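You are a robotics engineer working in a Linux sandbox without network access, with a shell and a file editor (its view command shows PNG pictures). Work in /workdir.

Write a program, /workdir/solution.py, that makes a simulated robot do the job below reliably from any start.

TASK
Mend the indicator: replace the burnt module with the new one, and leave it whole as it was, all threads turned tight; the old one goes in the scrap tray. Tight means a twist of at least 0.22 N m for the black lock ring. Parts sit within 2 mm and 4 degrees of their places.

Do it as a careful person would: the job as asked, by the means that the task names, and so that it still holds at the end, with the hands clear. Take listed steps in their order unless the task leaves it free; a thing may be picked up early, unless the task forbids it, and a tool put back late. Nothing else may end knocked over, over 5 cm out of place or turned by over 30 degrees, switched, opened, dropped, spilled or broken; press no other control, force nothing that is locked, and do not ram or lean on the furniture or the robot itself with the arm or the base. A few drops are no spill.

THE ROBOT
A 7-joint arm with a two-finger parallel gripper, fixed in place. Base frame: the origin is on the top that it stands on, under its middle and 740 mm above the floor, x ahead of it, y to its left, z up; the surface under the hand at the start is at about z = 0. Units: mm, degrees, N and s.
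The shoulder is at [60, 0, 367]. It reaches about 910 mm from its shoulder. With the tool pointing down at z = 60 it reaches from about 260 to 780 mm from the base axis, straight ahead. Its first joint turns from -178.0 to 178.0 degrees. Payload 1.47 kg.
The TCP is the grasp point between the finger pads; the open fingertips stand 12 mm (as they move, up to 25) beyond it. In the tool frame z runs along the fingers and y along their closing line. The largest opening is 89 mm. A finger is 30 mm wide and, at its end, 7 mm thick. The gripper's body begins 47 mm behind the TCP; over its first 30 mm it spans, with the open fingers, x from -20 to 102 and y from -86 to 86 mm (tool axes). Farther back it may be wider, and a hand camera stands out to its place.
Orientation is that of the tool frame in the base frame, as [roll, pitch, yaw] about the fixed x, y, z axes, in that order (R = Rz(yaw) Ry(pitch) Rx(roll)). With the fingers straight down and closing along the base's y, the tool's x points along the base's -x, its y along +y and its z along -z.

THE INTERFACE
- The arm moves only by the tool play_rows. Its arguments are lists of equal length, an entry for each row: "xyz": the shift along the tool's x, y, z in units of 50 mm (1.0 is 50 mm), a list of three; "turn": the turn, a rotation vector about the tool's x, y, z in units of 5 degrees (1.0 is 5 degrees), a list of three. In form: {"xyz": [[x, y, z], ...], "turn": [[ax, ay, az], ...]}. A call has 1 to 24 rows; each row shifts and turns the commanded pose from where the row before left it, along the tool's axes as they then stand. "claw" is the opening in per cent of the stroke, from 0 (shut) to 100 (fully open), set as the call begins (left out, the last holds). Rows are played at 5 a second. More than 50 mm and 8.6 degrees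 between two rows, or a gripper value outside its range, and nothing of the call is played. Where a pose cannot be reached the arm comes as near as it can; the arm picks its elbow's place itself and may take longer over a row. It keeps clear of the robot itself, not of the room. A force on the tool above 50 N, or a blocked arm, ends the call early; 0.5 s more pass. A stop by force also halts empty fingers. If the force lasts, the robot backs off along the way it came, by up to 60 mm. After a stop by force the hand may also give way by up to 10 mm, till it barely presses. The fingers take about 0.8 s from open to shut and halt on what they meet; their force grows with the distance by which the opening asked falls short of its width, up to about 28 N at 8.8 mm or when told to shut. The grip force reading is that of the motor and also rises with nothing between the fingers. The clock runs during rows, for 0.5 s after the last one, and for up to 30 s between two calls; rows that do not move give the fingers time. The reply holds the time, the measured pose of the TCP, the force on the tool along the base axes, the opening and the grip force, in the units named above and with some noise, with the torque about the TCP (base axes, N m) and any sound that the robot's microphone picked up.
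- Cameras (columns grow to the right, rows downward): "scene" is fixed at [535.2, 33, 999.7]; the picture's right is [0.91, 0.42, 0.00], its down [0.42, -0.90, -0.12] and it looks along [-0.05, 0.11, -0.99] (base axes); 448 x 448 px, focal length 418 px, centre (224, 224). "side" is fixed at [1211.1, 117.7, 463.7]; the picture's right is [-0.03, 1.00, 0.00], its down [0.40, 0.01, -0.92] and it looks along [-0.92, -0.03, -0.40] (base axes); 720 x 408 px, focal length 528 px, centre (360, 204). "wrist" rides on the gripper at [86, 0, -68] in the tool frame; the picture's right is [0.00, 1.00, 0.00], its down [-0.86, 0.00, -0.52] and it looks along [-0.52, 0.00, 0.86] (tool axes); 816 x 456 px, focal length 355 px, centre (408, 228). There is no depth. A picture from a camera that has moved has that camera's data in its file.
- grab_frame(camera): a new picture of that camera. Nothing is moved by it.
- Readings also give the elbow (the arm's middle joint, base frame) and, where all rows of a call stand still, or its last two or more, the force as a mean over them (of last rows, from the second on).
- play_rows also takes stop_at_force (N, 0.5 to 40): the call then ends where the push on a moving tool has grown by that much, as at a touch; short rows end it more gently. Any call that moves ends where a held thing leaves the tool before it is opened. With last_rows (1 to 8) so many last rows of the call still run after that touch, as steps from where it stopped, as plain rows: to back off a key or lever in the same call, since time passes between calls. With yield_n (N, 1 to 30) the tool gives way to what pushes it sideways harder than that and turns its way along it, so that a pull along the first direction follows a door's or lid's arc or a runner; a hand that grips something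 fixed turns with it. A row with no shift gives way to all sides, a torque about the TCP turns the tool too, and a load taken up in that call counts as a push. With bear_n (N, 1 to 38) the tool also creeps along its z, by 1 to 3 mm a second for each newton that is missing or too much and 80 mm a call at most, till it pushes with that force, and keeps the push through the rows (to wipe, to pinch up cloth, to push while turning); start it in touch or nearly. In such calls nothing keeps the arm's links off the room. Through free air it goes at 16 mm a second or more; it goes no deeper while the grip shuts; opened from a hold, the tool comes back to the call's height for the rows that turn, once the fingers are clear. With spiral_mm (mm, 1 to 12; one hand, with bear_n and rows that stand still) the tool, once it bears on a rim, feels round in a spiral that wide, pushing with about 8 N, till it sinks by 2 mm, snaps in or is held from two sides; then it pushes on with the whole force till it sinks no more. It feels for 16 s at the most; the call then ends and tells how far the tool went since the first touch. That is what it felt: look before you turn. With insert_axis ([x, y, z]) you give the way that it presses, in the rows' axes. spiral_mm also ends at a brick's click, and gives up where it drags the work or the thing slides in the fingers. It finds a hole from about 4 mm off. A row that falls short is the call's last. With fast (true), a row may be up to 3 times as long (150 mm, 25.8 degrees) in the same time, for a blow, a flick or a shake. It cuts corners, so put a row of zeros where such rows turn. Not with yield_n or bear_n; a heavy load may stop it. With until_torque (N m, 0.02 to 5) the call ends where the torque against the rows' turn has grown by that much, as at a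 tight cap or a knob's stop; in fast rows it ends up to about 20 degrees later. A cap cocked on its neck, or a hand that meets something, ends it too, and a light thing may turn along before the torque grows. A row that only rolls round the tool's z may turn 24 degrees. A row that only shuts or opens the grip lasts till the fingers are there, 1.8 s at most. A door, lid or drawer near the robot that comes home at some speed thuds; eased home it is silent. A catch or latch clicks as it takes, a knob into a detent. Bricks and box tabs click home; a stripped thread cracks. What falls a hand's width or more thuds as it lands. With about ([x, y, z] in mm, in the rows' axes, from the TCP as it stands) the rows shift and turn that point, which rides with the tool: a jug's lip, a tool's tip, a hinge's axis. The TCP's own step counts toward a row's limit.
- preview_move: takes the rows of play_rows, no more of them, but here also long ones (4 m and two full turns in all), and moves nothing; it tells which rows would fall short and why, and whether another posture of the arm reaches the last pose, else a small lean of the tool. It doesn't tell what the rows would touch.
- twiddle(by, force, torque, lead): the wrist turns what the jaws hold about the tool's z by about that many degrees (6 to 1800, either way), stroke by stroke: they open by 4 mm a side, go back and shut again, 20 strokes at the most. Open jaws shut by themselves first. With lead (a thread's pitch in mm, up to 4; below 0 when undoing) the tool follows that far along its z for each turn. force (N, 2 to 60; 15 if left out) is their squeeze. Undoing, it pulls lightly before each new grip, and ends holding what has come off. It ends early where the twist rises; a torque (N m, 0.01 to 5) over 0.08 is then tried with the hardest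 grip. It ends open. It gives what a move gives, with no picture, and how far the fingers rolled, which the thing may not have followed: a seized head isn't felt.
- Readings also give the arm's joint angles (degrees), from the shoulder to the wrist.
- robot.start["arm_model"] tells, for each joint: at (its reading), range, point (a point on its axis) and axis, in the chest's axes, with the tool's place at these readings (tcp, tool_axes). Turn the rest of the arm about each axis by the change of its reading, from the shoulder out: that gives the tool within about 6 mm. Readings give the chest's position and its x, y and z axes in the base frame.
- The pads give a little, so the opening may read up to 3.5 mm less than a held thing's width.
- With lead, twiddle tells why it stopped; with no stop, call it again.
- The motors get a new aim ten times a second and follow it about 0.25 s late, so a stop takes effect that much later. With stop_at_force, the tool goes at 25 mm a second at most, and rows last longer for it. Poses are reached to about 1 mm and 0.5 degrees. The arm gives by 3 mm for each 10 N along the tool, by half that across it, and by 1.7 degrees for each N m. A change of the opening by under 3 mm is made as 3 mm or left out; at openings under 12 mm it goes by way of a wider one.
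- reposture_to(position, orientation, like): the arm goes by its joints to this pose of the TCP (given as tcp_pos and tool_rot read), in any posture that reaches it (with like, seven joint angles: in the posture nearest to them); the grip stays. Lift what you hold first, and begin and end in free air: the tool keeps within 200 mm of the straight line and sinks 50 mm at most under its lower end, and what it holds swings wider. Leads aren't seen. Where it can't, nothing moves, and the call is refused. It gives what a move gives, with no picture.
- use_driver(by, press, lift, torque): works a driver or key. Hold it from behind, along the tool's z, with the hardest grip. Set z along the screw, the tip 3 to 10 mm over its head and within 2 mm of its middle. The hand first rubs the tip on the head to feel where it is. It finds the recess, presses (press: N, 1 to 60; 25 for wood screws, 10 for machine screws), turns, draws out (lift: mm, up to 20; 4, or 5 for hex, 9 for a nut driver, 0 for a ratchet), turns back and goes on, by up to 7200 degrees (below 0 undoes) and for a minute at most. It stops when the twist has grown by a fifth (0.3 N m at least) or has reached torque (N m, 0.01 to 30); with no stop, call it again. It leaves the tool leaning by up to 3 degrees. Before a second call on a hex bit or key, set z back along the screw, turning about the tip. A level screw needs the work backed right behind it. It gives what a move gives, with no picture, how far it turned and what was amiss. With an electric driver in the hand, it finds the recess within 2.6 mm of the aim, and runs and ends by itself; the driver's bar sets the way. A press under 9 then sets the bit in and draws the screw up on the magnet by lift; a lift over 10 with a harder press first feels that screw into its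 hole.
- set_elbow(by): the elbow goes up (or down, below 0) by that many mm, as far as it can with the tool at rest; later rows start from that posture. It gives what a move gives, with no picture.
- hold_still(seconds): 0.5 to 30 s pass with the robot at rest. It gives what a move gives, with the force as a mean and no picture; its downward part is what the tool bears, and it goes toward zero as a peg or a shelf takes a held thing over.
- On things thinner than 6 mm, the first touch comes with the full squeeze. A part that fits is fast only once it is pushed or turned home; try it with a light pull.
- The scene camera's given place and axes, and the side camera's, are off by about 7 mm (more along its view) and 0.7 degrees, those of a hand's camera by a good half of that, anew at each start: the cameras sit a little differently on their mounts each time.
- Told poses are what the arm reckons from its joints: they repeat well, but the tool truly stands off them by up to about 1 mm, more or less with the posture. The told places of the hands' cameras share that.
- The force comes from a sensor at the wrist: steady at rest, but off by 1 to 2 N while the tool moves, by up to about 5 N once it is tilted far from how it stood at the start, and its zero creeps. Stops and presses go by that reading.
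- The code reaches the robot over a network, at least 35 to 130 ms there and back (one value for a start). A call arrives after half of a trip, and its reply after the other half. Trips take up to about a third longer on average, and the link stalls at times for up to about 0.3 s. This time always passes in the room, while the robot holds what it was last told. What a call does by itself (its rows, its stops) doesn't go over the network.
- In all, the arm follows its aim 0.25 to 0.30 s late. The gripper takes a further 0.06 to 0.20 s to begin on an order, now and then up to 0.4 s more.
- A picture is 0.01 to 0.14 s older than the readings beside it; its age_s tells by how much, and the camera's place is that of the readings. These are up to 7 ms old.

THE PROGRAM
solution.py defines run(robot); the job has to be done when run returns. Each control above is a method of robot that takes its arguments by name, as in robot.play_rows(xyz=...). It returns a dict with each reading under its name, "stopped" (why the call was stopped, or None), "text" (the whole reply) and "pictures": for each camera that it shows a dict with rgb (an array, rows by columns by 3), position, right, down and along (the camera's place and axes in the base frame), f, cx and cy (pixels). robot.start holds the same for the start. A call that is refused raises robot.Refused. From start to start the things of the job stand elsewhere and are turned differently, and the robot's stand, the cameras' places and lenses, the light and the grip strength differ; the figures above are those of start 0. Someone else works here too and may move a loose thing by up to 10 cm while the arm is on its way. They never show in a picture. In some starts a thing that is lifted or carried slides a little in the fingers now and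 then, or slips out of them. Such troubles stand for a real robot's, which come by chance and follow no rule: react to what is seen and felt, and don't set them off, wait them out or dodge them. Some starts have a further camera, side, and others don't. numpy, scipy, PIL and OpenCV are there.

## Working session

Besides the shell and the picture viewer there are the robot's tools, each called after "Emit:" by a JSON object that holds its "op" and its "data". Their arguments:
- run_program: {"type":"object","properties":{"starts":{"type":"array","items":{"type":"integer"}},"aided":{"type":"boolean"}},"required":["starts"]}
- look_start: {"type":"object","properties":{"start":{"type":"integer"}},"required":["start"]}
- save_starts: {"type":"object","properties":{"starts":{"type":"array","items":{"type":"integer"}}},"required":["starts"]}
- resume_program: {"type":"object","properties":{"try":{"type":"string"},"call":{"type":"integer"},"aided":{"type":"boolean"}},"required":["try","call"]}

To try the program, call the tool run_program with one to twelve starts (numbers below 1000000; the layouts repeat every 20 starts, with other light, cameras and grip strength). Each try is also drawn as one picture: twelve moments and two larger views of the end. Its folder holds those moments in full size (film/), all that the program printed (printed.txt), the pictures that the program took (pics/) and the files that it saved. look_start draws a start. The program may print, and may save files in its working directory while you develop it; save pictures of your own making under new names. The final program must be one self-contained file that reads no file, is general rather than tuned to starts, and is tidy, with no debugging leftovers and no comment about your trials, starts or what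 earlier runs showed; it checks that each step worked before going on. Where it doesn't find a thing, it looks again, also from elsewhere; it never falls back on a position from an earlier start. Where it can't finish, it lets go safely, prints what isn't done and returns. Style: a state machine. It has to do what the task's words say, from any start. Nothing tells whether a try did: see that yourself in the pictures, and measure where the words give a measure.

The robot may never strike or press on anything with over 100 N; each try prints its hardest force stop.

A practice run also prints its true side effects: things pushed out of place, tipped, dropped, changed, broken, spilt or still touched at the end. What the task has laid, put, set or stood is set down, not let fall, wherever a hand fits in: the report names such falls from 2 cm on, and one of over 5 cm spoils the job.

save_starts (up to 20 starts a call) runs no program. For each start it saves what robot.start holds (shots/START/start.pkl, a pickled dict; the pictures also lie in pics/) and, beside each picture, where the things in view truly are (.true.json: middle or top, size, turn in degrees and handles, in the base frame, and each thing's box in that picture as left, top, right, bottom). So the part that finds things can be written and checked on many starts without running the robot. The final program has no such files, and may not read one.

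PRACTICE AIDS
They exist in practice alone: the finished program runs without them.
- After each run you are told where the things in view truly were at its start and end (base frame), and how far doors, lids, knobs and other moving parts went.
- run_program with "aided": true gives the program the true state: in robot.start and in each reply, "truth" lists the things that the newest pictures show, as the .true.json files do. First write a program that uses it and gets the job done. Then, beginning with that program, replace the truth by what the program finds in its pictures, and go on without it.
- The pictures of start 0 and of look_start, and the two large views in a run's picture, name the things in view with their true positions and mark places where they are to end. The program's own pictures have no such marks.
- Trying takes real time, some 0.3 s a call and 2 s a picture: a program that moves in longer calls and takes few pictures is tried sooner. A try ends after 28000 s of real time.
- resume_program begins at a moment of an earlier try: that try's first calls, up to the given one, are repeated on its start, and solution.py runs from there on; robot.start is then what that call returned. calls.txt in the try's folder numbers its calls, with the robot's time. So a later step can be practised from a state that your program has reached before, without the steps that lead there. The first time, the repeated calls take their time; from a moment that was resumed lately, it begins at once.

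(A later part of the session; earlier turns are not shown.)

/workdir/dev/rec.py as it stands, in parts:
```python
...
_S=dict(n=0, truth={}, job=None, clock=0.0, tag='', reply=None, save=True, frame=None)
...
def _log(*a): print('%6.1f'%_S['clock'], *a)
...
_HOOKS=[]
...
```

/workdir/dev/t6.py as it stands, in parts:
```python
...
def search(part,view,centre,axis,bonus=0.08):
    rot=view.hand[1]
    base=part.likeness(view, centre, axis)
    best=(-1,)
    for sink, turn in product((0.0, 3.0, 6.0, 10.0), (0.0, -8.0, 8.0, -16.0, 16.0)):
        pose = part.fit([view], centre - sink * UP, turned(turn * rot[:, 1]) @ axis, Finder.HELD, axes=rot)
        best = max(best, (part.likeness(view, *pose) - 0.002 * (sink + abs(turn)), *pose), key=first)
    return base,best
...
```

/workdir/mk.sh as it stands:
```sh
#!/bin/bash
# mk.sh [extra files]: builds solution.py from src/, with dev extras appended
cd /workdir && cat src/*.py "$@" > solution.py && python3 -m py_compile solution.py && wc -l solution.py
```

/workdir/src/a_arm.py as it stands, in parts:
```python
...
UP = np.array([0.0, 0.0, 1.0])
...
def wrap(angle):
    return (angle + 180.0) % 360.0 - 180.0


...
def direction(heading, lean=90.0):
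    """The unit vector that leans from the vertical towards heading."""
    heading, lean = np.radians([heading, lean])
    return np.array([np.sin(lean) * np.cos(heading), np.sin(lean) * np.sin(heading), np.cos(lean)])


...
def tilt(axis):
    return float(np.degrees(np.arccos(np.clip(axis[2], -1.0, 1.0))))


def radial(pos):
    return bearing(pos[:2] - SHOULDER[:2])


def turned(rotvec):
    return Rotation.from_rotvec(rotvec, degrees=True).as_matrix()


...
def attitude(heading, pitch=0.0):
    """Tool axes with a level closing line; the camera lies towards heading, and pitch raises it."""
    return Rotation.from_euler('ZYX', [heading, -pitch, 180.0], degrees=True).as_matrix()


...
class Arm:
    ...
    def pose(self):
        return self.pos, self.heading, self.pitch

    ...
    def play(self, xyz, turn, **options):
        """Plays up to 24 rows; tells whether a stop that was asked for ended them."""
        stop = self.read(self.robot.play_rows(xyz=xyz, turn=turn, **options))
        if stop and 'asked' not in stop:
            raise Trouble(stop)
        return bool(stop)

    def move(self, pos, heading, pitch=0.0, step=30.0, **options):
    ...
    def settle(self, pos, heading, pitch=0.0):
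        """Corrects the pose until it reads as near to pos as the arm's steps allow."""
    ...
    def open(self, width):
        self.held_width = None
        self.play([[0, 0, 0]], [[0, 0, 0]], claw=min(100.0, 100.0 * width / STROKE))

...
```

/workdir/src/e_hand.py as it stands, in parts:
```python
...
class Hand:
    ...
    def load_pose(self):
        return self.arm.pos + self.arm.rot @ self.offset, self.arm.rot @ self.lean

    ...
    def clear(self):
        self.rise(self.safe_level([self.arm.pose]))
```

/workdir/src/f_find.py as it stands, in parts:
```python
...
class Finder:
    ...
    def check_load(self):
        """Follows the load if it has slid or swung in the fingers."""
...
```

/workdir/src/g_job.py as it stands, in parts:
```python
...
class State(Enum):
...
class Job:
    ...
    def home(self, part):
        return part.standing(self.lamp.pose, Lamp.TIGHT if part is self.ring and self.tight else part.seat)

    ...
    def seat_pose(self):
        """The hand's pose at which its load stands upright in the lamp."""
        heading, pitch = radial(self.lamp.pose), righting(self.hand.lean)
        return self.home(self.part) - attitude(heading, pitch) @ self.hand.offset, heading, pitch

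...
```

Emit:
{"op": "run_program", "data": {"starts": [32,31,22,28], "aided": true}}

```text
start 32: the program ran to its end; ended at 324 s after 172 calls; force stops 0; side effects: rw lens is still touched; picture: runs/022_start32/film.png
truly, at the start (base frame, mm): new module middle [471.0, 158.0, 11.0], turned -61.0 degrees; amber dome middle [516.0, -120.0, 65.0], turned -45.0 degrees; black lock ring middle [516.0, -120.0, 43.0], turned -45.0 degrees; scrap top [735.0, -212.0, 4.0], turned -45.0 degrees; spares tray middle [471.0, 158.0, 10.0], turned -61.0 degrees; leaflet middle [789.0, 1.0, 133.0], turned -37.0 degrees; scrap tray middle [735.0, -212.0, 10.0], turned -45.0 degrees
truly, at the end (base frame, mm): new module middle [471.0, 158.0, 11.0], turned -61.0 degrees; reflector cup middle [516.0, -121.0, 56.0], turned -45.0 degrees; amber dome middle [518.0, -120.0, 112.0], turned -48.0 degrees; black lock ring middle [421.0, -210.0, 8.0], turned 100.0 degrees; scrap top [735.0, -212.0, 4.0], turned -45.0 degrees; scrap tray middle [735.0, -212.0, 10.0], turned -45.0 degrees; leaflet middle [789.0, 1.0, 133.0], turned -37.0 degrees; spares tray middle [471.0, 158.0, 10.0], turned -61.0 degrees
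0
 265.5   feel -32.7 True [ 517.2 -118.5  108.3] p 2.3 [0.5, -0.1, -0.7] foot 69.8 off [1.36 1.83]
 265.5    push 15.0
 272.9   feel -29.8 False [ 517.3 -119.1   83.1] p 2.3 [-8.8, 1.4, 10.4] foot 44.6 off [1.61 1.25]
 275.7   load [ 518.46 -120.03  107.11] moved [ 0. -0. -0.] lean -0.2>-0.2 w 41.6 #19 T ([519.0, -120.0, 107.0], 'tilt', 2, 'yaw', -46.0)
 275.7    truth [('amber', [519.0, -120.0, 107.0], 2), ('white', None, None), ('refle', [517.0, -120.0, 56.0], 0)]
 275.7    LIFTED; centred push
 277.4    push 3.0
 281.3   feel -41.8 True [ 516.7 -120.   106.6] p -0.0 [-0.3, 0.1, -0.4] foot 68.1 off [0.59 0.31]
 281.3    push 10.0
 284.4   feel -28.1 True [ 516.7 -119.5  100.7] p -0.2 [0.4, -0.3, 0.4] foot 62.2 off [0.4  0.74]
 284.4    push 20.0
 289.8   feel -22.2 True [ 516.2 -119.9   87. ] p 0.3 [0.5, 0.2, 0.5] foot 48.5 off [0.17 0.16]
 292.4   load [ 516.3  -120.44  111.91] moved [-0.14  0.17 -0.92] lean -0.2>12.8 w 41.2 #20 T ([517.0, -120.0, 112.0], 'tilt', 8, 'yaw', -47.0)
 292.4    truth [('amber', [517.0, -120.0, 112.0], 8), ('white', None, None), ('refle', [515.0, -120.0, 56.0], 0)]
 292.4    LIFTED; centred push
 294.3    push 3.0
 298.9   feel -41.2 True [ 513.1 -119.   100.3] p 12.6 [0.1, 0.4, -0.2] foot 63.1 off [0.22 0.15]
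 298.9    push 10.0
 301.4   feel -23.1 True [ 513.1 -119.5   97.8] p 12.6 [0.1, -0.2, -0.5] foot 60.6 off [ 0.35 -0.33]
 301.4    push 20.0
 306.3   feel -20.6 False [ 513.6 -119.3   80.8] p 12.7 [-4.3, 1.3, 8.8] foot 43.6 off [ 0.81 -0.03]
 309.1   load [ 516.58 -119.74  107.64] moved [-0.  0. -0.] lean 12.8>12.8 w 41.2 #21 T ([518.0, -120.0, 108.0], 'tilt', 1, 'yaw', -48.0)
 309.1    truth [('amber', [518.0, -120.0, 108.0], 1), ('white', None, None), ('refle', [517.0, -120.0, 56.0], 0)]
 309.1    LIFTED; centred push
 311.9    push 3.0
 320.9   feel -40.9 True [ 513.6 -119.2   80.9] p 13.0 [-0.7, -0.1, -0.1] foot 43.7 off [0.87 0.2 ]
 323.7   load [ 517.15 -119.85  110.89] moved [-0.  0. -0.] lean 12.8>12.8 w 41.2 #22 T ([518.0, -120.0, 112.0], 'tilt', 0, 'yaw', -48.0)
 323.7    truth [('amber', [518.0, -120.0, 112.0], 0), ('white', None, None), ('refle', [516.0, -121.0, 56.0], 0)]
not done: park the dome
not done: park the diffuser
not done: park the reflector
not done: scrap the burnt module
not done: seat the new module
not done: seat the reflector
not done: seat the diffuser
not done: seat the dome
not done: seat the lock ring
not done: the lock ring is not seen to be home and tight
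 323.7 end; setbacks 0 cpu 8

start 31: the program ran to its end; ended at 430 s after 240 calls; force stops 0; side effects: rw lens is still touched; picture: runs/022_start31/film.png
truly, at the start (base frame, mm): new module middle [626.0, -100.0, 11.0], turned 155.0 degrees; amber dome middle [450.0, -30.0, 65.0], turned 180.0 degrees; black lock ring middle [450.0, -30.0, 43.0], turned 180.0 degrees; scrap top [230.0, -120.0, 4.0], turned 180.0 degrees; leaflet middle [475.0, -316.0, 133.0], turned -176.0 degrees; scrap tray middle [230.0, -120.0, 10.0], turned 180.0 degrees
truly, at the end (base frame, mm): new module middle [626.0, -100.0, 11.0], turned 155.0 degrees; reflector cup middle [450.0, -31.0, 56.0], turned 180.0 degrees; amber dome middle [446.0, -30.0, 111.0], turned -173.0 degrees; black lock ring middle [451.0, 98.0, 8.0], turned 0.0 degrees; scrap top [230.0, -120.0, 4.0], turned 180.0 degrees; spares tray middle [626.0, -100.0, 10.0], turned 155.0 degrees; scrap tray middle [230.0, -120.0, 10.0], turned 180.0 degrees; leaflet middle [475.0, -316.0, 133.0], turned -176.0 degrees
.3 off [-0.57 -0.72]
 385.7   load [448.13 -31.67 111.57] moved [ 0. -0.  0.] lean 11.9>11.9 w 41.2 #29 T ([449.0, -32.0, 112.0], 'tilt', 2, 'yaw', -173.0)
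 385.7    truth [('amber', [449.0, -32.0, 112.0], 2), ('white', None, None), ('refle', [450.0, -31.0, 56.0], 0)]
 385.7    LIFTED; centred push
 387.4    push 3.0
 391.1   feel -41.4 True [448.  -28.4  98.7] p 11.9 [0.0, 0.3, 0.7] foot 68.6 off [0.85 0.37]
 391.1    push 10.0
 393.7   feel -28.6 True [448.1 -28.   94.4] p 12.2 [-0.4, 0.1, 0.3] foot 64.3 off [0.96 0.86]
 393.7    push 20.0
 396.5   feel -24.3 True [447.6 -28.5  93.6] p 12.4 [-0.3, 0.2, -0.4] foot 63.5 off [0.53 0.32]
 398.8   load [450.3  -28.72 115.48] moved [ 0.85 -0.05 -4.  ] lean 11.9>11.9 w 41.2 #30 T ([448.0, -29.0, 113.0], 'tilt', 10, 'yaw', -172.0)
 398.8    truth [('amber', [448.0, -29.0, 113.0], 10), ('white', None, None), ('refle', [450.0, -30.0, 56.0], 0)]
 398.8    LIFTED; centred push
 404.6    push 3.0
 408.7   feel -41.0 True [447.6 -28.8  93.3] p 12.0 [-0.2, 0.2, 0.5] foot 67.3 off [0.49 0.05]
 408.7    push 10.0
 410.6   feel -27.3 True [447.4 -29.   92.9] p 12.6 [0.1, 0.2, 0.5] foot 66.9 off [ 0.35 -0.16]
 410.6    push 20.0
 413.4   feel -26.9 True [447.2 -28.8  91.3] p 12.3 [-0.2, 0.2, 0.5] foot 65.3 off [0.11 0.04]
 415.8   load [449.51 -28.97 113.59] moved [ 0.27 -0.32 -1.29] lean 11.9>11.9 w 41.2 #31 T ([446.0, -30.0, 111.0], 'tilt', 11, 'yaw', -173.0)
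 415.8    truth [('amber', [446.0, -30.0, 111.0], 11), ('white', None, None), ('refle', [449.0, -31.0, 56.0], 0)]
 415.8    LIFTED; centred push
 419.5    push 3.0
 423.6   feel -41.4 True [447.5 -29.7  91.4] p 11.9 [-0.2, 0.4, 0.3] foot 66.7 off [ 0.45 -0.54]
 423.6    push 10.0
 425.3   feel -26.7 True [447.5 -29.7  91.2] p 12.2 [-0.4, 0.3, 0.5] foot 66.5 off [ 0.46 -0.53]
 425.3    push 20.0
 427.6   feel -26.5 True [447.8 -29.1  90.7] p 11.8 [-0.3, 0.2, 0.4] foot 66.0 off [0.7 0.1]
 430.0   load [449.8  -29.48 113.28] moved [-0. -0. -0.] lean 11.9>11.9 w 41.2 #32 T ([446.0, -30.0, 111.0], 'tilt', 13, 'yaw', -173.0)
 430.0    truth [('amber', [446.0, -30.0, 111.0], 13), ('white', None, None), ('refle', [450.0, -31.0, 56.0], 0)]
not done: park the dome
not done: park the diffuser
not done: park the reflector
not done: scrap the burnt module
not done: seat the new module
not done: seat the reflector
not done: seat the diffuser
not done: seat the dome
not done: seat the lock ring
not done: the lock ring is not seen to be home and tight
 430.0 end; setbacks 0 cpu 13

start 22: the program ran to its end; ended at 451 s after 247 calls; force stops 0; side effects: rw lens is still touched; picture: runs/022_start22/film.png
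truly, at the start (base frame, mm): new module middle [678.0, -21.0, 11.0], turned -158.0 degrees; amber dome middle [450.0, -30.0, 65.0], turned 180.0 degrees; black lock ring middle [450.0, -30.0, 43.0], turned 180.0 degrees; scrap top [230.0, -120.0, 4.0], turned 180.0 degrees; leaflet middle [327.0, -358.0, 133.0], turned -175.0 degrees; scrap tray middle [230.0, -120.0, 10.0], turned 180.0 degrees; spares tray middle [678.0, -21.0, 10.0], turned -158.0 degrees
truly, at the end (base frame, mm): new module middle [678.0, -21.0, 11.0], turned -158.0 degrees; reflector cup middle [450.0, -31.0, 56.0], turned -180.0 degrees; amber dome middle [450.0, -31.0, 111.0], turned -174.0 degrees; black lock ring middle [450.0, 101.0, 8.0], turned -38.0 degrees; scrap top [230.0, -120.0, 4.0], turned 180.0 degrees; spares tray middle [678.0, -21.0, 10.0], turned -158.0 degrees; scrap tray middle [230.0, -120.0, 10.0], turned 180.0 degrees; leaflet middle [327.0, -358.0, 133.0], turned -175.0 degrees
fle', [450.0, -31.0, 56.0], 0)]
 385.1 TRIAL 13 r 2.5 a 54 dp 0
 387.8   feel -41.0 True [450.6 -28.2 111. ] p 7.2 [0.9, 0.1, 0.7] foot 73.3 off [1.92 2.2 ]
 387.8    push 6.0
 389.7   feel -33.3 True [450.7 -28.6 108.1] p 7.2 [0.4, 0.7, 1.4] foot 70.4 off [2.05 1.81]
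 389.7    push 10.0
 391.5   feel -30.4 True [450.8 -28.6 107.7] p 7.1 [0.4, 0.1, 0.8] foot 70.0 off [2.12 1.76]
 391.5    push 15.0
 396.2   feel -30.0 True [451.2 -29.1  95.4] p 7.2 [0.3, 0.0, 1.5] foot 57.7 off [2.59 1.29]
 398.7   load [452.17 -28.3  111.84] moved [-0.37  0.   -0.69] lean 7.0>18.0 w 41.6 #29 T ([452.0, -28.0, 112.0], 'tilt', 5, 'yaw', -175.0)
 398.7    truth [('amber', [452.0, -28.0, 112.0], 5), ('white', None, None), ('refle', [450.0, -29.0, 56.0], 0)]
 398.7    LIFTED; centred push
 402.7    push 3.0
 408.1   feel -40.1 True [445.1 -30.   96.8] p 18.2 [0.3, 0.1, 1.9] foot 60.3 off [-0.94 -0.05]
 408.1    push 10.0
 410.1   feel -20.3 True [446.1 -30.   96. ] p 18.0 [-0.3, 0.1, 1.7] foot 59.5 off [0.01 0.13]
 410.1    push 20.0
 414.8   feel -19.5 False [446.8 -29.8  80.1] p 18.2 [0.0, -0.8, 7.2] foot 43.6 off [0.74 0.31]
 417.6   load [450.   -30.65 108.21] moved [-0.  0. -0.] lean 18.0>18.0 w 41.1 #30 T ([450.0, -30.0, 109.0], 'tilt', 1, 'yaw', -174.0)
 417.6    truth [('amber', [450.0, -30.0, 109.0], 1), ('white', None, None), ('refle', [449.0, -30.0, 56.0], 0)]
 417.6    LIFTED; centred push
 423.4    push 3.0
 433.1   feel -41.7 True [445.8 -29.5  80.3] p 18.0 [-0.1, 0.3, 1.3] foot 43.8 off [-0.33  0.56]
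 435.8   load [449.82 -30.13 111.18] moved [0. 0. 0.] lean 18.0>18.0 w 41.1 #31 T ([450.0, -30.0, 112.0], 'tilt', 1, 'yaw', -175.0)
 435.8    truth [('amber', [450.0, -30.0, 112.0], 1), ('white', None, None), ('refle', [449.0, -30.0, 56.0], 0)]
 435.8    LIFTED; centred push
 438.5    push 3.0
 448.4   feel -41.3 True [446.1 -30.8  80.3] p 18.1 [0.3, 0.0, 2.1] foot 43.8 off [ 0.1  -0.71]
 451.1   load [450.35 -31.02 110.89] moved [-0.  0.  0.] lean 18.0>18.0 w 41.1 #32 T ([450.0, -31.0, 111.0], 'tilt', 1, 'yaw', -174.0)
 451.1    truth [('amber', [450.0, -31.0, 111.0], 1), ('white', None, None), ('refle', [450.0, -31.0, 56.0], 0)]
not done: park the dome
not done: park the diffuser
not done: park the reflector
not done: scrap the burnt module
not done: seat the new module
not done: seat the reflector
not done: seat the diffuser
not done: seat the dome
not done: seat the lock ring
not done: the lock ring is not seen to be home and tight
 451.1 end; setbacks 0 cpu 13

start 28: the program ran to its end; ended at 460 s after 263 calls; force stops 0; side effects: rw lens is still touched; picture: runs/022_start28/film.png
truly, at the start (base frame, mm): new module middle [594.0, 9.0, 11.0], turned 150.0 degrees; amber dome middle [450.0, 70.0, 65.0], turned 180.0 degrees; black lock ring middle [450.0, 70.0, 43.0], turned 180.0 degrees; scrap top [230.0, -20.0, 4.0], turned 180.0 degrees; scrap tray middle [230.0, -20.0, 10.0], turned 180.0 degrees
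truly, at the end (base frame, mm): new module middle [594.0, 9.0, 11.0], turned 150.0 degrees; reflector cup middle [451.0, 70.0, 56.0], turned 180.0 degrees; white diffuser middle [451.0, 70.0, 70.0], turned 180.0 degrees; amber dome middle [451.0, 69.0, 106.0], turned 179.0 degrees; black lock ring middle [452.0, 200.0, 8.0], turned -3.0 degrees; scrap top [230.0, -20.0, 4.0], turned 180.0 degrees; spares tray middle [594.0, 9.0, 10.0], turned 150.0 degrees; scrap tray middle [230.0, -20.0, 10.0], turned 180.0 degrees; leaflet middle [475.0, -248.0, 133.0], turned -172.0 degrees
6 [0.2, -0.5, 0.7] foot 44.9 off [ 0.31 -0.35]
 412.1   load [449.18  69.98 111.26] moved [-0. -0.  0.] lean 0.4>0.4 w 41.3 #32 T ([449.0, 69.0, 110.0], 'tilt', 0, 'yaw', 179.0)
 412.1    truth [('amber', [449.0, 69.0, 110.0], 0), ('white', [449.0, 70.0, 70.0], 0), ('refle', [450.0, 69.0, 56.0], 0)]
 415.7 TRIAL 13 r 2.5 a 241 dp 0
 418.8   feel -41.0 True [448.8  68.2 105.8] p 0.6 [0.8, -0.4, 0.4] foot 71.4 off [-1.07 -1.73]
 418.8    push 6.0
 420.3   feel -31.4 True [449.   67.9 105.7] p 0.8 [0.4, -0.4, 0.7] foot 71.3 off [-0.88 -2.01]
 420.3    push 10.0
 421.9   feel -31.3 True [449.2  68.1 105.9] p 0.3 [0.3, 0.9, 1.0] foot 71.5 off [-0.76 -1.94]
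 421.9    push 15.0
 429.6   feel -31.5 False [450.7  68.6  78.5] p 0.5 [-0.5, 2.1, 11.1] foot 44.1 off [ 0.85 -1.75]
 432.3   load [448.09  67.78 107.48] moved [ 0.    0.03 -0.71] lean 0.4>0.4 w 41.3 #33 T ([448.0, 67.0, 107.0], 'tilt', 0, 'yaw', 179.0)
 432.3    truth [('amber', [448.0, 67.0, 107.0], 0), ('white', [447.0, 66.0, 71.0], 6), ('refle', [448.0, 68.0, 58.0], 6)]
 436.9 TRIAL 14 r 1.2 a 111 dp -2.5
 439.2   feel -41.0 True [449.4  71.1 109.1] p -1.8 [0.2, -0.7, 0.7] foot 75.4 off [-0.47  1.01]
 441.5   load [448.63  71.17 112.11] moved [ 0.  0. -0.] lean 0.4>0.4 w 41.3 #34 T ([448.0, 70.0, 111.0], 'tilt', 3, 'yaw', 179.0)
 441.5    truth [('amber', [448.0, 70.0, 111.0], 3), ('white', [449.0, 70.0, 70.0], 0), ('refle', [450.0, 70.0, 56.0], 0)]
 443.1 TRIAL 15 r 1.8 a 154 dp 0
 446.0   feel -41.0 True [448.   70.9 106.4] p 0.6 [-0.1, -0.5, 0.7] foot 72.7 off [-1.36  1.04]
 446.0    push 6.0
 447.8   feel -32.7 True [448.1  70.3 105.2] p 0.6 [0.2, -0.4, 0.8] foot 71.5 off [-1.37  0.43]
 447.8    push 10.0
 449.9   feel -31.5 True [451.7  70.  104.7] p 1.0 [0.2, -0.4, -0.2] foot 71.0 off [ 2.2  -0.61]
 449.9    push 15.0
 457.4   feel -31.0 False [452.7  70.2  78.5] p 0.9 [-1.9, -0.9, 9.5] foot 44.8 off [ 3.2  -0.53]
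 460.1   load [450.99  70.17 107.07] moved [-0.  0. -0.] lean 0.4>0.4 w 41.3 #35 T ([451.0, 69.0, 106.0], 'tilt', 0, 'yaw', 179.0)
 460.1    truth [('amber', [451.0, 69.0, 106.0], 0), ('white', [451.0, 70.0, 70.0], 0), ('refle', [451.0, 70.0, 56.0], 0)]
not done: park the dome
not done: park the diffuser
not done: park the reflector
not done: scrap the burnt module
not done: seat the new module
not done: seat the reflector
not done: seat the diffuser
not done: seat the dome
not done: seat the lock ring
not done: the lock ring is not seen to be home and tight
 460.1 end; setbacks 0 cpu 15
```

```bash
cd /workdir && for s in 32 31 22 28; do echo "== $s"; grep -E "cal|unfold|hold|shows" runs/022_start$s/printed.txt | cut -c1-200;  sed -n '/TRIAL 0/,$p' runs/022_start$s/printed.txt | grep -v "not done" | python3 -c "
import sys,re
line=''
for l in sys.stdin:
    if 'TRIAL' in l or 'LIFTED' in l: print(line); line=l[7:].strip()[:30]
    m=re.search(r'feel \S+ (\w).*foot (\S+) off (.*)',l)
    if m: line+=' | %s%s %s'%(m.group(2),'' if m.group(1)=='T' else '!',re.sub(r' +',' ',m.group(3)) if '|' not in line else '')
    m=re.search(r'lean (\S+)>(\S+).*tilt., (\d+)',l)
    if m: line+=' || lean %s T%s'%(m.group(2),m.group(3))
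    if 'truth' in l: line+=' '+re.search(r'\(.white., (.*?)\), \(',l).group(1)
print(line)
"; done
```

```text
== 32
   6.9   unfold [-98. -53.  69. 128.  49.  82. 131.] -> [-14. -14.  -0. 129.  -0.  64.  -0.]
  24.0   cal [-1.05  4.64  5.99 -0.48 -0.05 -0.05] score 0.80 [ 515.83 -120.02  134.98] ([516.0, -120.0, 65.0], 'tilt', 0, 'yaw', -45.0)
  24.0   cal [-1.59  4.2   6.28 -0.44 -0.14 -0.04] score 0.82 [ 515.82 -120.03  135.  ] ([516.0, -120.0, 65.0], 'tilt', 0, 'yaw', -45.0)
  41.2   cal [-1.01  3.45  3.24 -0.22 -0.03 -0.01] score 0.84 [ 515.98 -120.14  134.96] ([516.0, -120.0, 65.0], 'tilt', 0, 'yaw', -45.0)
  48.1   unfold [-44.  22.  29. 128. -19.  35. -86.] -> [-15. -14.   0. 129.  -0.  64.   0.]
 130.5   hold lock ring [ 516.08 -119.84   53.1 ] d [ 0.  0. -0.] ill -0.15 tcp [ 516.4 -120.    69.3] h 65.4 p -0.2 w 57.6 #10 T ([516.0, -119.0, 53.0], 'tilt', 1, 'yaw', -164.0)
 150.5   shows lock ring True 0.64 [ 0.1  -0.02 -0.  ] #12 T ([421.0, -210.0, 8.0], 'tilt', 0, 'yaw', 100.0)
 164.3   hold dome [ 515.87 -120.57   65.5 ] d [0. 0. 0.] ill -0.51 tcp [ 516.  -120.6   82.5] h -14.7 p -0.2 w 41.6 #13 T ([516.0, -120.0, 65.0], 'tilt', 0, 'yaw', -45.0)

TRIAL 0 r 0 a 55 dp 0 | 43.9 [-0.35 0.08] || lean -0.2 T0 [516.0, -120.0, 70.0], 0
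TRIAL 1 r 1.0 a 50 dp 0 | 67.7 [0.76 0.58] | 67.4  | 63.0  | 44.1!  || lean -0.2 T0 [517.0, -120.0, 70.0], 0
TRIAL 2 r 1.5 a 59 dp 0 | 70.1 [1.39 1.37] | 44.1  || lean -0.2 T0 [518.0, -120.0, 70.0], 0
TRIAL 3 r 2.0 a 166 dp 0 | 66.7 [-1.59 0.48] | 63.1  | 62.2  | 49.4  || lean -0.2 T1 None, None
LIFTED; centred push | 49.3 [ 0.33 -0.21] | 44.0!  || lean -0.2 T0 [516.0, -119.0, 70.0], 0
TRIAL 4 r 1.5 a 65 dp 2.5 | 72.9 [0.98 1.32] | 72.7  | 69.8  | 44.6!  || lean -0.2 T2 None, None
LIFTED; centred push | 68.1 [0.59 0.31] | 62.2  | 48.5  || lean 12.8 T8 None, None
LIFTED; centred push | 63.1 [0.22 0.15] | 60.6  | 43.6!  || lean 12.8 T1 None, None
LIFTED; centred push | 43.7 [0.87 0.2 ] || lean 12.8 T0 None, None
== 31
   6.5   unfold [-63. -22.   5. 131.   2.  71. 121.] -> [ -6. -14.   2. 129.   1.  65.  -1.]
  23.2   cal [-1.84  4.82 -5.56 -0.41  0.31  0.15] score 0.84 [448.93 -30.04   0.2 ] ([450.0, -30.0, 65.0], 'tilt', 0, 'yaw', 180.0)
  23.2   cal [-1.54  4.14 -5.65 -0.32  0.34  0.21] score 0.87 [448.95 -30.02   0.24] ([450.0, -30.0, 65.0], 'tilt', 0, 'yaw', 180.0)
  40.1   cal [-1.96  3.97 -7.59 -0.29  0.24  0.55] score 0.86 [449.71 -29.33   0.62] ([450.0, -30.0, 65.0], 'tilt', 0, 'yaw', 180.0)
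 118.3   hold lock ring [449.11 -28.93  52.  ] d [ 0.  0. -0.] ill 0.54 tcp [449.7 -28.7  69. ] h 75.7 p -0.0 w 57.1 #10 T ([449.0, -29.0, 52.0], 'tilt', 0, 'yaw', 61.0)
 127.4   unfold [-44.  12.  37. 145. -17.  26.  12.] -> [ -6. -14.   1. 129.   0.  64.  -1.]
 142.9   shows lock ring True 0.70 [-0.31  0.06 -0.  ] #12 T ([451.0, 98.0, 8.0], 'tilt', 0, 'yaw', 0.0)
 154.4   hold dome [449.67 -29.74  65.5 ] d [0. 0. 0.] ill -0.61 tcp [449.6 -29.7  82.6] h -4.7 p -0.3 w 41.5 #13 T ([450.0, -31.0, 65.0], 'tilt', 0, 'yaw', 180.0)

TRIAL 0 r 0 a 245 dp 0 | 44.1 [0.15 0.2 ] || lean -0.3 T0 [450.0, -30.0, 70.0], 0
TRIAL 1 r 1.0 a 61 dp 0 | 67.4 [-0.23 1.28] | 67.0  | 63.8  | 62.5  || lean -0.3 T5 None, None
LIFTED; centred push | 63.0 [ 0.07 -0.19] | 62.9  | 45.3!  || lean 11.9 T8 [451.0, -30.0, 70.0], 0
TRIAL 2 r 1.5 a 21 dp 0 | 76.6 [-1.15 -0.3 ] || lean 11.9 T1 [451.0, -29.0, 70.0], 0
TRIAL 3 r 2.0 a 103 dp 0 | 41.2 [-0.34 1.47] || lean 11.9 T0 [450.0, -29.0, 70.0], 0
TRIAL 4 r 1.5 a 201 dp 2.5 | 44.4 [ 1.24 -0.26] || lean 11.9 T2 [451.0, -30.0, 70.0], 0
TRIAL 5 r 2.5 a 315 dp 0 | 57.1 [ 1.85 -1.36] | 43.9  || lean 11.9 T0 [451.0, -31.0, 70.0], 0
TRIAL 6 r 1.2 a 235 dp -2.5 | 74.9 [-0.71 -1.43] || lean 11.9 T3 [450.0, -31.0, 70.0], 0
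TRIAL 7 r 1.8 a 57 dp 0 | 73.8 [1.27 1.01] || lean 11.9 T1 [450.0, -31.0, 70.0], 0
TRIAL 8 r 0 a 82 dp 0 | 70.3 [0.67 0.3 ] | 43.9  || lean 11.9 T0 [451.0, -31.0, 70.0], 0
TRIAL 9 r 1.0 a 214 dp 0 | 43.7 [-0.76 -0.72] || lean 11.9 T0 [450.0, -30.0, 70.0], 0
TRIAL 10 r 1.5 a 7 dp 0 | 73.5 [2.02 0.24] | 55.4  | 54.8  | 43.6!  || lean 11.9 T0 None, None
LIFTED; centred push | 43.8 [ 0.69 -0.2 ] || lean 11.9 T1 [451.0, -30.0, 70.0], 0
TRIAL 11 r 2.0 a 138 dp 0 | 43.5 [-1.09 0.97] || lean 11.9 T0 [449.0, -29.0, 70.0], 0
TRIAL 12 r 1.5 a 122 dp 2.5 | 61.7 [-0.32 1.77] | 61.4  | 43.6!  || lean 11.9 T1 [450.0, -29.0, 70.0], 0
TRIAL 13 r 2.5 a 226 dp 0 | 71.6 [-1.04 -2.01] | 70.6  | 70.6  | 69.3  || lean 11.9 T2 None, None
LIFTED; centred push | 68.6 [0.85 0.37] | 64.3  | 63.5  || lean 11.9 T10 None, None
LIFTED; centred push | 67.3 [0.49 0.05] | 66.9  | 65.3  || lean 11.9 T11 None, None
LIFTED; centred push | 66.7 [ 0.45 -0.54] | 66.5  | 66.0  || lean 11.9 T13 None, None
== 22
   7.4   unfold [-40.  -4.   4. 132.   0.  52. 143.] -> [ -7. -14.   2. 129.   0.  65.  -0.]
  24.0   cal [ 0.75 -2.15  2.12  0.02  0.05  0.05] score 0.90 [450.58 -30.23  -0.31] ([450.0, -30.0, 65.0], 'tilt', 0, 'yaw', 180.0)
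  24.0   cal [ 0.97 -3.37  1.53  0.21  0.08  0.08] score 0.95 [450.58 -30.23  -0.29] ([450.0, -30.0, 65.0], 'tilt', 0, 'yaw', 180.0)
  40.9   cal [ 1.02 -3.32  2.76  0.15  0.07  0.13] score 0.93 [450.49 -30.33  -0.27] ([450.0, -30.0, 65.0], 'tilt', 0, 'yaw', 180.0)
  47.8   unfold [ 25.   8. -28. 145.   9.  28.  93.] -> [ -5. -14.   0. 129.   0.  64.  -0.]
 130.9   hold lock ring [450.29 -30.83  52.4 ] d [0. 0. 0.] ill 0.28 tcp [450.2 -30.5  69.1] h 75.4 p -0.1 w 57.7 #10 T ([450.0, -30.0, 53.0], 'tilt', 0, 'yaw', 60.0)
 139.9   unfold [-37.  11.  31. 145. -13.  26.  10.] -> [ -5. -14.   1. 129.   0.  64.   0.]
 155.6   shows lock ring True 0.82 [-0.3   0.37  0.  ] #12 T ([450.0, 101.0, 8.0], 'tilt', 0, 'yaw', -38.0)
 167.8   hold dome [450.53 -29.78  65.5 ] d [0. 0. 0.] ill 0.34 tcp [450.5 -29.9  82.5] h -4.4 p 0.2 w 41.6 #13 T ([450.0, -30.0, 65.0], 'tilt', 0, 'yaw', -180.0)

TRIAL 0 r 0 a 63 dp 0 | 44.3 [ 0.54 -0.63] || lean 0.2 T0 [450.0, -30.0, 70.0], 0
TRIAL 1 r 1.0 a 276 dp 0 | 44.3 [ 0.66 -0.83] || lean 0.2 T1 [450.0, -30.0, 70.0], 0
TRIAL 2 r 1.5 a 247 dp 0 | 69.8 [-0.64 -0.69] | 69.2  | 44.1  || lean 0.2 T1 None, None
LIFTED; centred push | 47.9 [0.4 0.54] | 45.8  | 45.6!  || lean 0.2 T2 None, None
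LIFTED; centred push | 45.1 [0.53 0.07] || lean 0.2 T2 [451.0, -30.0, 70.0], 0
TRIAL 3 r 2.0 a 244 dp 0 | 44.1 [-0.12 -2.08] || lean 0.2 T0 [450.0, -32.0, 70.0], 0
TRIAL 4 r 1.5 a 18 dp 2.5 | 74.6 [1.6 0.76] || lean 0.2 T3 [451.0, -31.0, 70.0], 0
TRIAL 5 r 2.5 a 355 dp 0 | 70.6 [2.31 0.01] | 44.9  || lean 7.0 T3 [451.0, -31.0, 70.0], 0
TRIAL 6 r 1.2 a 272 dp -2.5 | 70.0 [-0.32 -1.12] | 43.8  || lean 7.0 T0 [450.0, -31.0, 70.0], 0
TRIAL 7 r 1.8 a 229 dp 0 | 44.8 [-1.01 -1.66] || lean 7.0 T2 [449.0, -31.0, 70.0], 0
TRIAL 8 r 0 a 169 dp 0 | 44.7 [ 0.69 -0.38] || lean 7.0 T2 [451.0, -31.0, 70.0], 0
TRIAL 9 r 1.0 a 35 dp 0 | 56.2 [1.79 0.2 ] | 55.2  | 43.9  || lean 7.0 T1 [451.0, -31.0, 70.0], 0
TRIAL 10 r 1.5 a 85 dp 0 | 43.9 [1.31 0.98] || lean 7.0 T1 [451.0, -29.0, 70.0], 0
TRIAL 11 r 2.0 a 234 dp 0 | 73.8 [-0.6 -1.33] || lean 7.0 T0 [449.0, -31.0, 70.0], 0
TRIAL 12 r 1.5 a 346 dp 2.5 | 74.4 [ 1.4 -0.35] || lean 7.0 T2 [450.0, -31.0, 70.0], 0
TRIAL 13 r 2.5 a 54 dp 0 | 73.3 [1.92 2.2 ] | 70.4  | 70.0  | 57.7  || lean 18.0 T5 None, None
LIFTED; centred push | 60.3 [-0.94 -0.05] | 59.5  | 43.6!  || lean 18.0 T1 None, None
LIFTED; centred push | 43.8 [-0.33 0.56] || lean 18.0 T1 None, None
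LIFTED; centred push | 43.8 [ 0.1 -0.71] || lean 18.0 T1 None, None
== 28
   6.9   unfold [  52.  -23.    7.  148.    3.   55. -124.] -> [  9. -14.   2. 129.   1.  64.  -0.]
  23.1   cal [-3.21  1.91 -2.46 -0.08  0.05 -0.03] score 0.87 [449.15  70.47   0.1 ] ([450.0, 70.0, 65.0], 'tilt', 0, 'yaw', 180.0)
  23.1   cal [-3.62  0.51 -3.3   0.14  0.   -0.06] score 0.91 [449.07  70.43   0.06] ([450.0, 70.0, 65.0], 'tilt', 0, 'yaw', 180.0)
  39.5   cal [-4.3  -0.35 -3.01  0.24 -0.2   0.2 ] score 0.91 [449.19  70.38   0.41] ([450.0, 70.0, 65.0], 'tilt', 0, 'yaw', 180.0)
 115.7   hold lock ring [448.79  70.08  52.3 ] d [0. 0. 0.] ill -0.24 tcp [449.2  70.6  68.7] h 90.2 p -0.3 w 57.7 #10 T ([450.0, 70.0, 52.0], 'tilt', 1, 'yaw', 60.0)
 132.6   shows lock ring True 0.78 [ 0.1  -0.22  0.  ] #12 T ([452.0, 200.0, 8.0], 'tilt', 0, 'yaw', -3.0)
 144.7   hold dome [449.19  70.43  65.5 ] d [0. 0. 0.] ill -0.20 tcp [449.5  70.6  82.1] h 10.3 p 0.4 w 41.3 #13 T ([450.0, 70.0, 65.0], 'tilt', 0, 'yaw', 180.0)

TRIAL 0 r 0 a 158 dp 0 | 44.3 [0.79 0.31] || lean 0.4 T1 [450.0, 70.0, 70.0], 0
TRIAL 1 r 1.0 a 230 dp 0 | 44.3 [ 0.34 -0.47] || lean 0.4 T0 [450.0, 70.0, 70.0], 0
TRIAL 2 r 1.5 a 110 dp 0 | 72.9 [0.35 1.46] | 72.8  | 72.5  | 71.8  || lean 0.4 T0 None, None
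LIFTED; centred push | 71.6 [ 0.09 -0.3 ] | 71.5  | 67.7  || lean 0.4 T4 None, None
LIFTED; centred push | 50.7 [0.55 0.07] | 46.4  | 44.6!  || lean 0.4 T0 [449.0, 69.0, 70.0], 0
TRIAL 3 r 2.0 a 131 dp 0 | 71.5 [-0.82 0.6 ] | 45.0  || lean 0.4 T0 [449.0, 70.0, 70.0], 0
TRIAL 4 r 1.5 a 258 dp 2.5 | 75.3 [ 0.25 -1.24] || lean 0.4 T2 [449.0, 70.0, 70.0], 0
TRIAL 5 r 2.5 a 92 dp 0 | 74.8 [1.3 2.87] || lean 0.4 T0 [450.0, 71.0, 70.0], 0
TRIAL 6 r 1.2 a 199 dp -2.5 | 75.2 [-0.84 -0.41] || lean 0.4 T2 [449.0, 70.0, 70.0], 0
TRIAL 7 r 1.8 a 19 dp 0 | 74.5 [2.25 0.44] || lean 0.4 T0 [449.0, 70.0, 70.0], 0
TRIAL 8 r 0 a 304 dp 0 | 44.9 [0.16 0.11] || lean 0.4 T0 [449.0, 70.0, 70.0], 0
TRIAL 9 r 1.0 a 163 dp 0 | 45.0 [-0.39 0.02] || lean 0.4 T0 [449.0, 69.0, 70.0], 0
TRIAL 10 r 1.5 a 138 dp 0 | 44.7 [-0.75 0.68] || lean 0.4 T0 None, None
LIFTED; centred push | 66.5 [ 0.59 -0.17] | 65.4  || lean 0.4 T1 None, None
LIFTED; centred push | 66.1 [0.56 0.01] | 44.8!  || lean 0.4 T0 [449.0, 69.0, 70.0], 0
TRIAL 11 r 2.0 a 22 dp 0 | 71.4 [1.44 0.97] | 44.5  || lean 0.4 T0 [451.0, 71.0, 70.0], 0
TRIAL 12 r 1.5 a 255 dp 2.5 | 69.1 [-0.75 -0.73] | 69.0  | 63.6  | 46.4!  || lean 0.4 T3 None, None
LIFTED; centred push | 46.7 [0.71 0.05] | 44.8  || lean 0.4 T0 None, None
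LIFTED; centred push | 44.9 [ 0.31 -0.35] || lean 0.4 T0 [449.0, 70.0, 70.0], 0
TRIAL 13 r 2.5 a 241 dp 0 | 71.4 [-1.07 -1.73] | 71.3  | 71.5  | 44.1!  || lean 0.4 T0 [447.0, 66.0, 71.0], 6
TRIAL 14 r 1.2 a 111 dp -2.5 | 75.4 [-0.47 1.01] || lean 0.4 T3 [449.0, 70.0, 70.0], 0
TRIAL 15 r 1.8 a 154 dp 0 | 72.7 [-1.36 1.04] | 71.5  | 71.0  | 44.8!  || lean 0.4 T0 [451.0, 70.0, 70.0], 0
```

```bash
cd /workdir && cat > dev/x_dome.py <<'E'

def _tr(*names): return [(n[:5], (_S['truth'].get(n) or {}).get('centre'), (_S['truth'].get(n) or {}).get('tilt'), (_S['truth'].get(n) or {}).get('yaw')) for n in names]
def _wag(arm, dz, force, mode, step=1.0):
    n=int(np.ceil(abs(dz)/step)); up=arm.rot.T@UP
    pat={'wag':[1,1,-1,-1,-1,-1,1,1],'fast':[1,-1,-1,1],'plain':[0],'yield':[0],'spin':[0.5]}[mode]
    rows=[((up*dz/n/50).tolist(), (up*pat[k%len(pat)]*7.5/5*(np.sign(dz) if mode=='spin' else 1)).tolist()) for k in range(n)]
    opt=dict(stop_at_force=force) if force else {}
    if mode=='yield': opt['yield_n']=2.0
    r=False
    for b in range(0,n,24):
        c=rows[b:b+24]
        r=arm.play([x[0] for x in c],[x[1] for x in c],**opt)
        if r: break
    h=_S['job'].hand; c=h.load_pose()[0]
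    _log('  feel %.1f'%dz, r, arm.pos, 'h %.1f p %.1f'%(arm.heading,arm.pitch), _S['reply']['ft_force'], 'foot %.1f'%(c[2]-21.5), 'off %s'%((c-_S['job'].home(h.load))@turned(radial(c)*UP))[:2])
    return r
def _hook(j):
    park=j.handlers[State.PARK]
    def exp():
        if j.part is not j.dome: return park()
        _S['save']=False
        arm, hand, part=j.arm, j.hand, j.part
        rng=np.random.default_rng(int(abs(j.lamp.pose[0]*1000)))
        hand.clear()
        for trial in range(24):
            mode=['wag','spin','fast','yield'][trial%4] if trial>=12 else ['wag','spin','fast'][trial%3]
            a=rng.uniform(0,360); r=[1.0,1.4,1.8][trial//3%3]
            aim, heading, pitch=j.seat_pose()
            if mode=='spin': heading+=70
            aim=j.home(part)-attitude(heading,pitch)@hand.offset
            if abs(wrap(arm.heading-heading))>10: arm.move(aim+42*UP, heading, pitch)
            arm.settle(aim+r*direction(a+radial(aim))+37*UP, heading, pitch)
            _log('TRIAL', trial, mode, 'r', r)
            for f in (4.0, 4.0):
                h=arm.pos[2]-aim[2]
                if h<1.5: break
                _wag(arm, -(h+3), f, mode)
            _wag(arm, aim[2]+42-arm.pos[2], None, 'wag' if mode=='yield' else mode, 1.0)
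            j.finder.check_load()
            _log('   truth', _tr('amber dome','white diffuser','reflector cup'))
            for k in range(3):
                if 'white diffuser' in _S['truth']: break
                _log('   LIFTED; centred wag')
                aim, heading, pitch=j.seat_pose()
                arm.settle(aim+37*UP, heading, pitch)
                for f in (4.0, 6.0, 10.0):
                    h=arm.pos[2]-aim[2]
                    if h<1.5: break
                    _wag(arm, -(h+3), f, 'wag')
                _wag(arm, aim[2]+42-arm.pos[2], None, 'wag'); j.finder.check_load()
                _log('   truth', _tr('amber dome','white diffuser','reflector cup'))
            if 'white diffuser' not in _S['truth']: break
        j.agenda=[]
        return State.END
    j.handlers[State.PARK]=exp
_HOOKS.append(_hook)
E
cat > dev/x_sum.py <<'E'
import sys,re
for f in sys.argv[1:]:
  print('==',f); line=''; on=False
  for l in open(f):
    if 'TRIAL' in l or 'LIFTED' in l: print(line); line=l[7:].strip()[:30]; on=True
    if not on: continue
    m=re.search(r'feel -\S+ (\w).* (\[[^\]]*\]) foot (\S+) off (.*)',l)
    if m: line+=' | %s%s %s'%(m.group(3),'' if m.group(1)=='T' else '!'+m.group(2),re.sub(r' +',' ',m.group(4)) if '|' not in line else '')
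    m=re.search(r'lean (\S+)>(\S+).*tilt., (\d+)',l)
    if m: line+=' || lean %s T%s'%(m.group(2),m.group(3))
    if 'truth' in l: line+=' '+re.search(r'\(.white., (.*?)\), \(',l).group(1)
  print(line)
E
./mk.sh dev/rec.py dev/x_dome.py
```

```text
1553 solution.py
```

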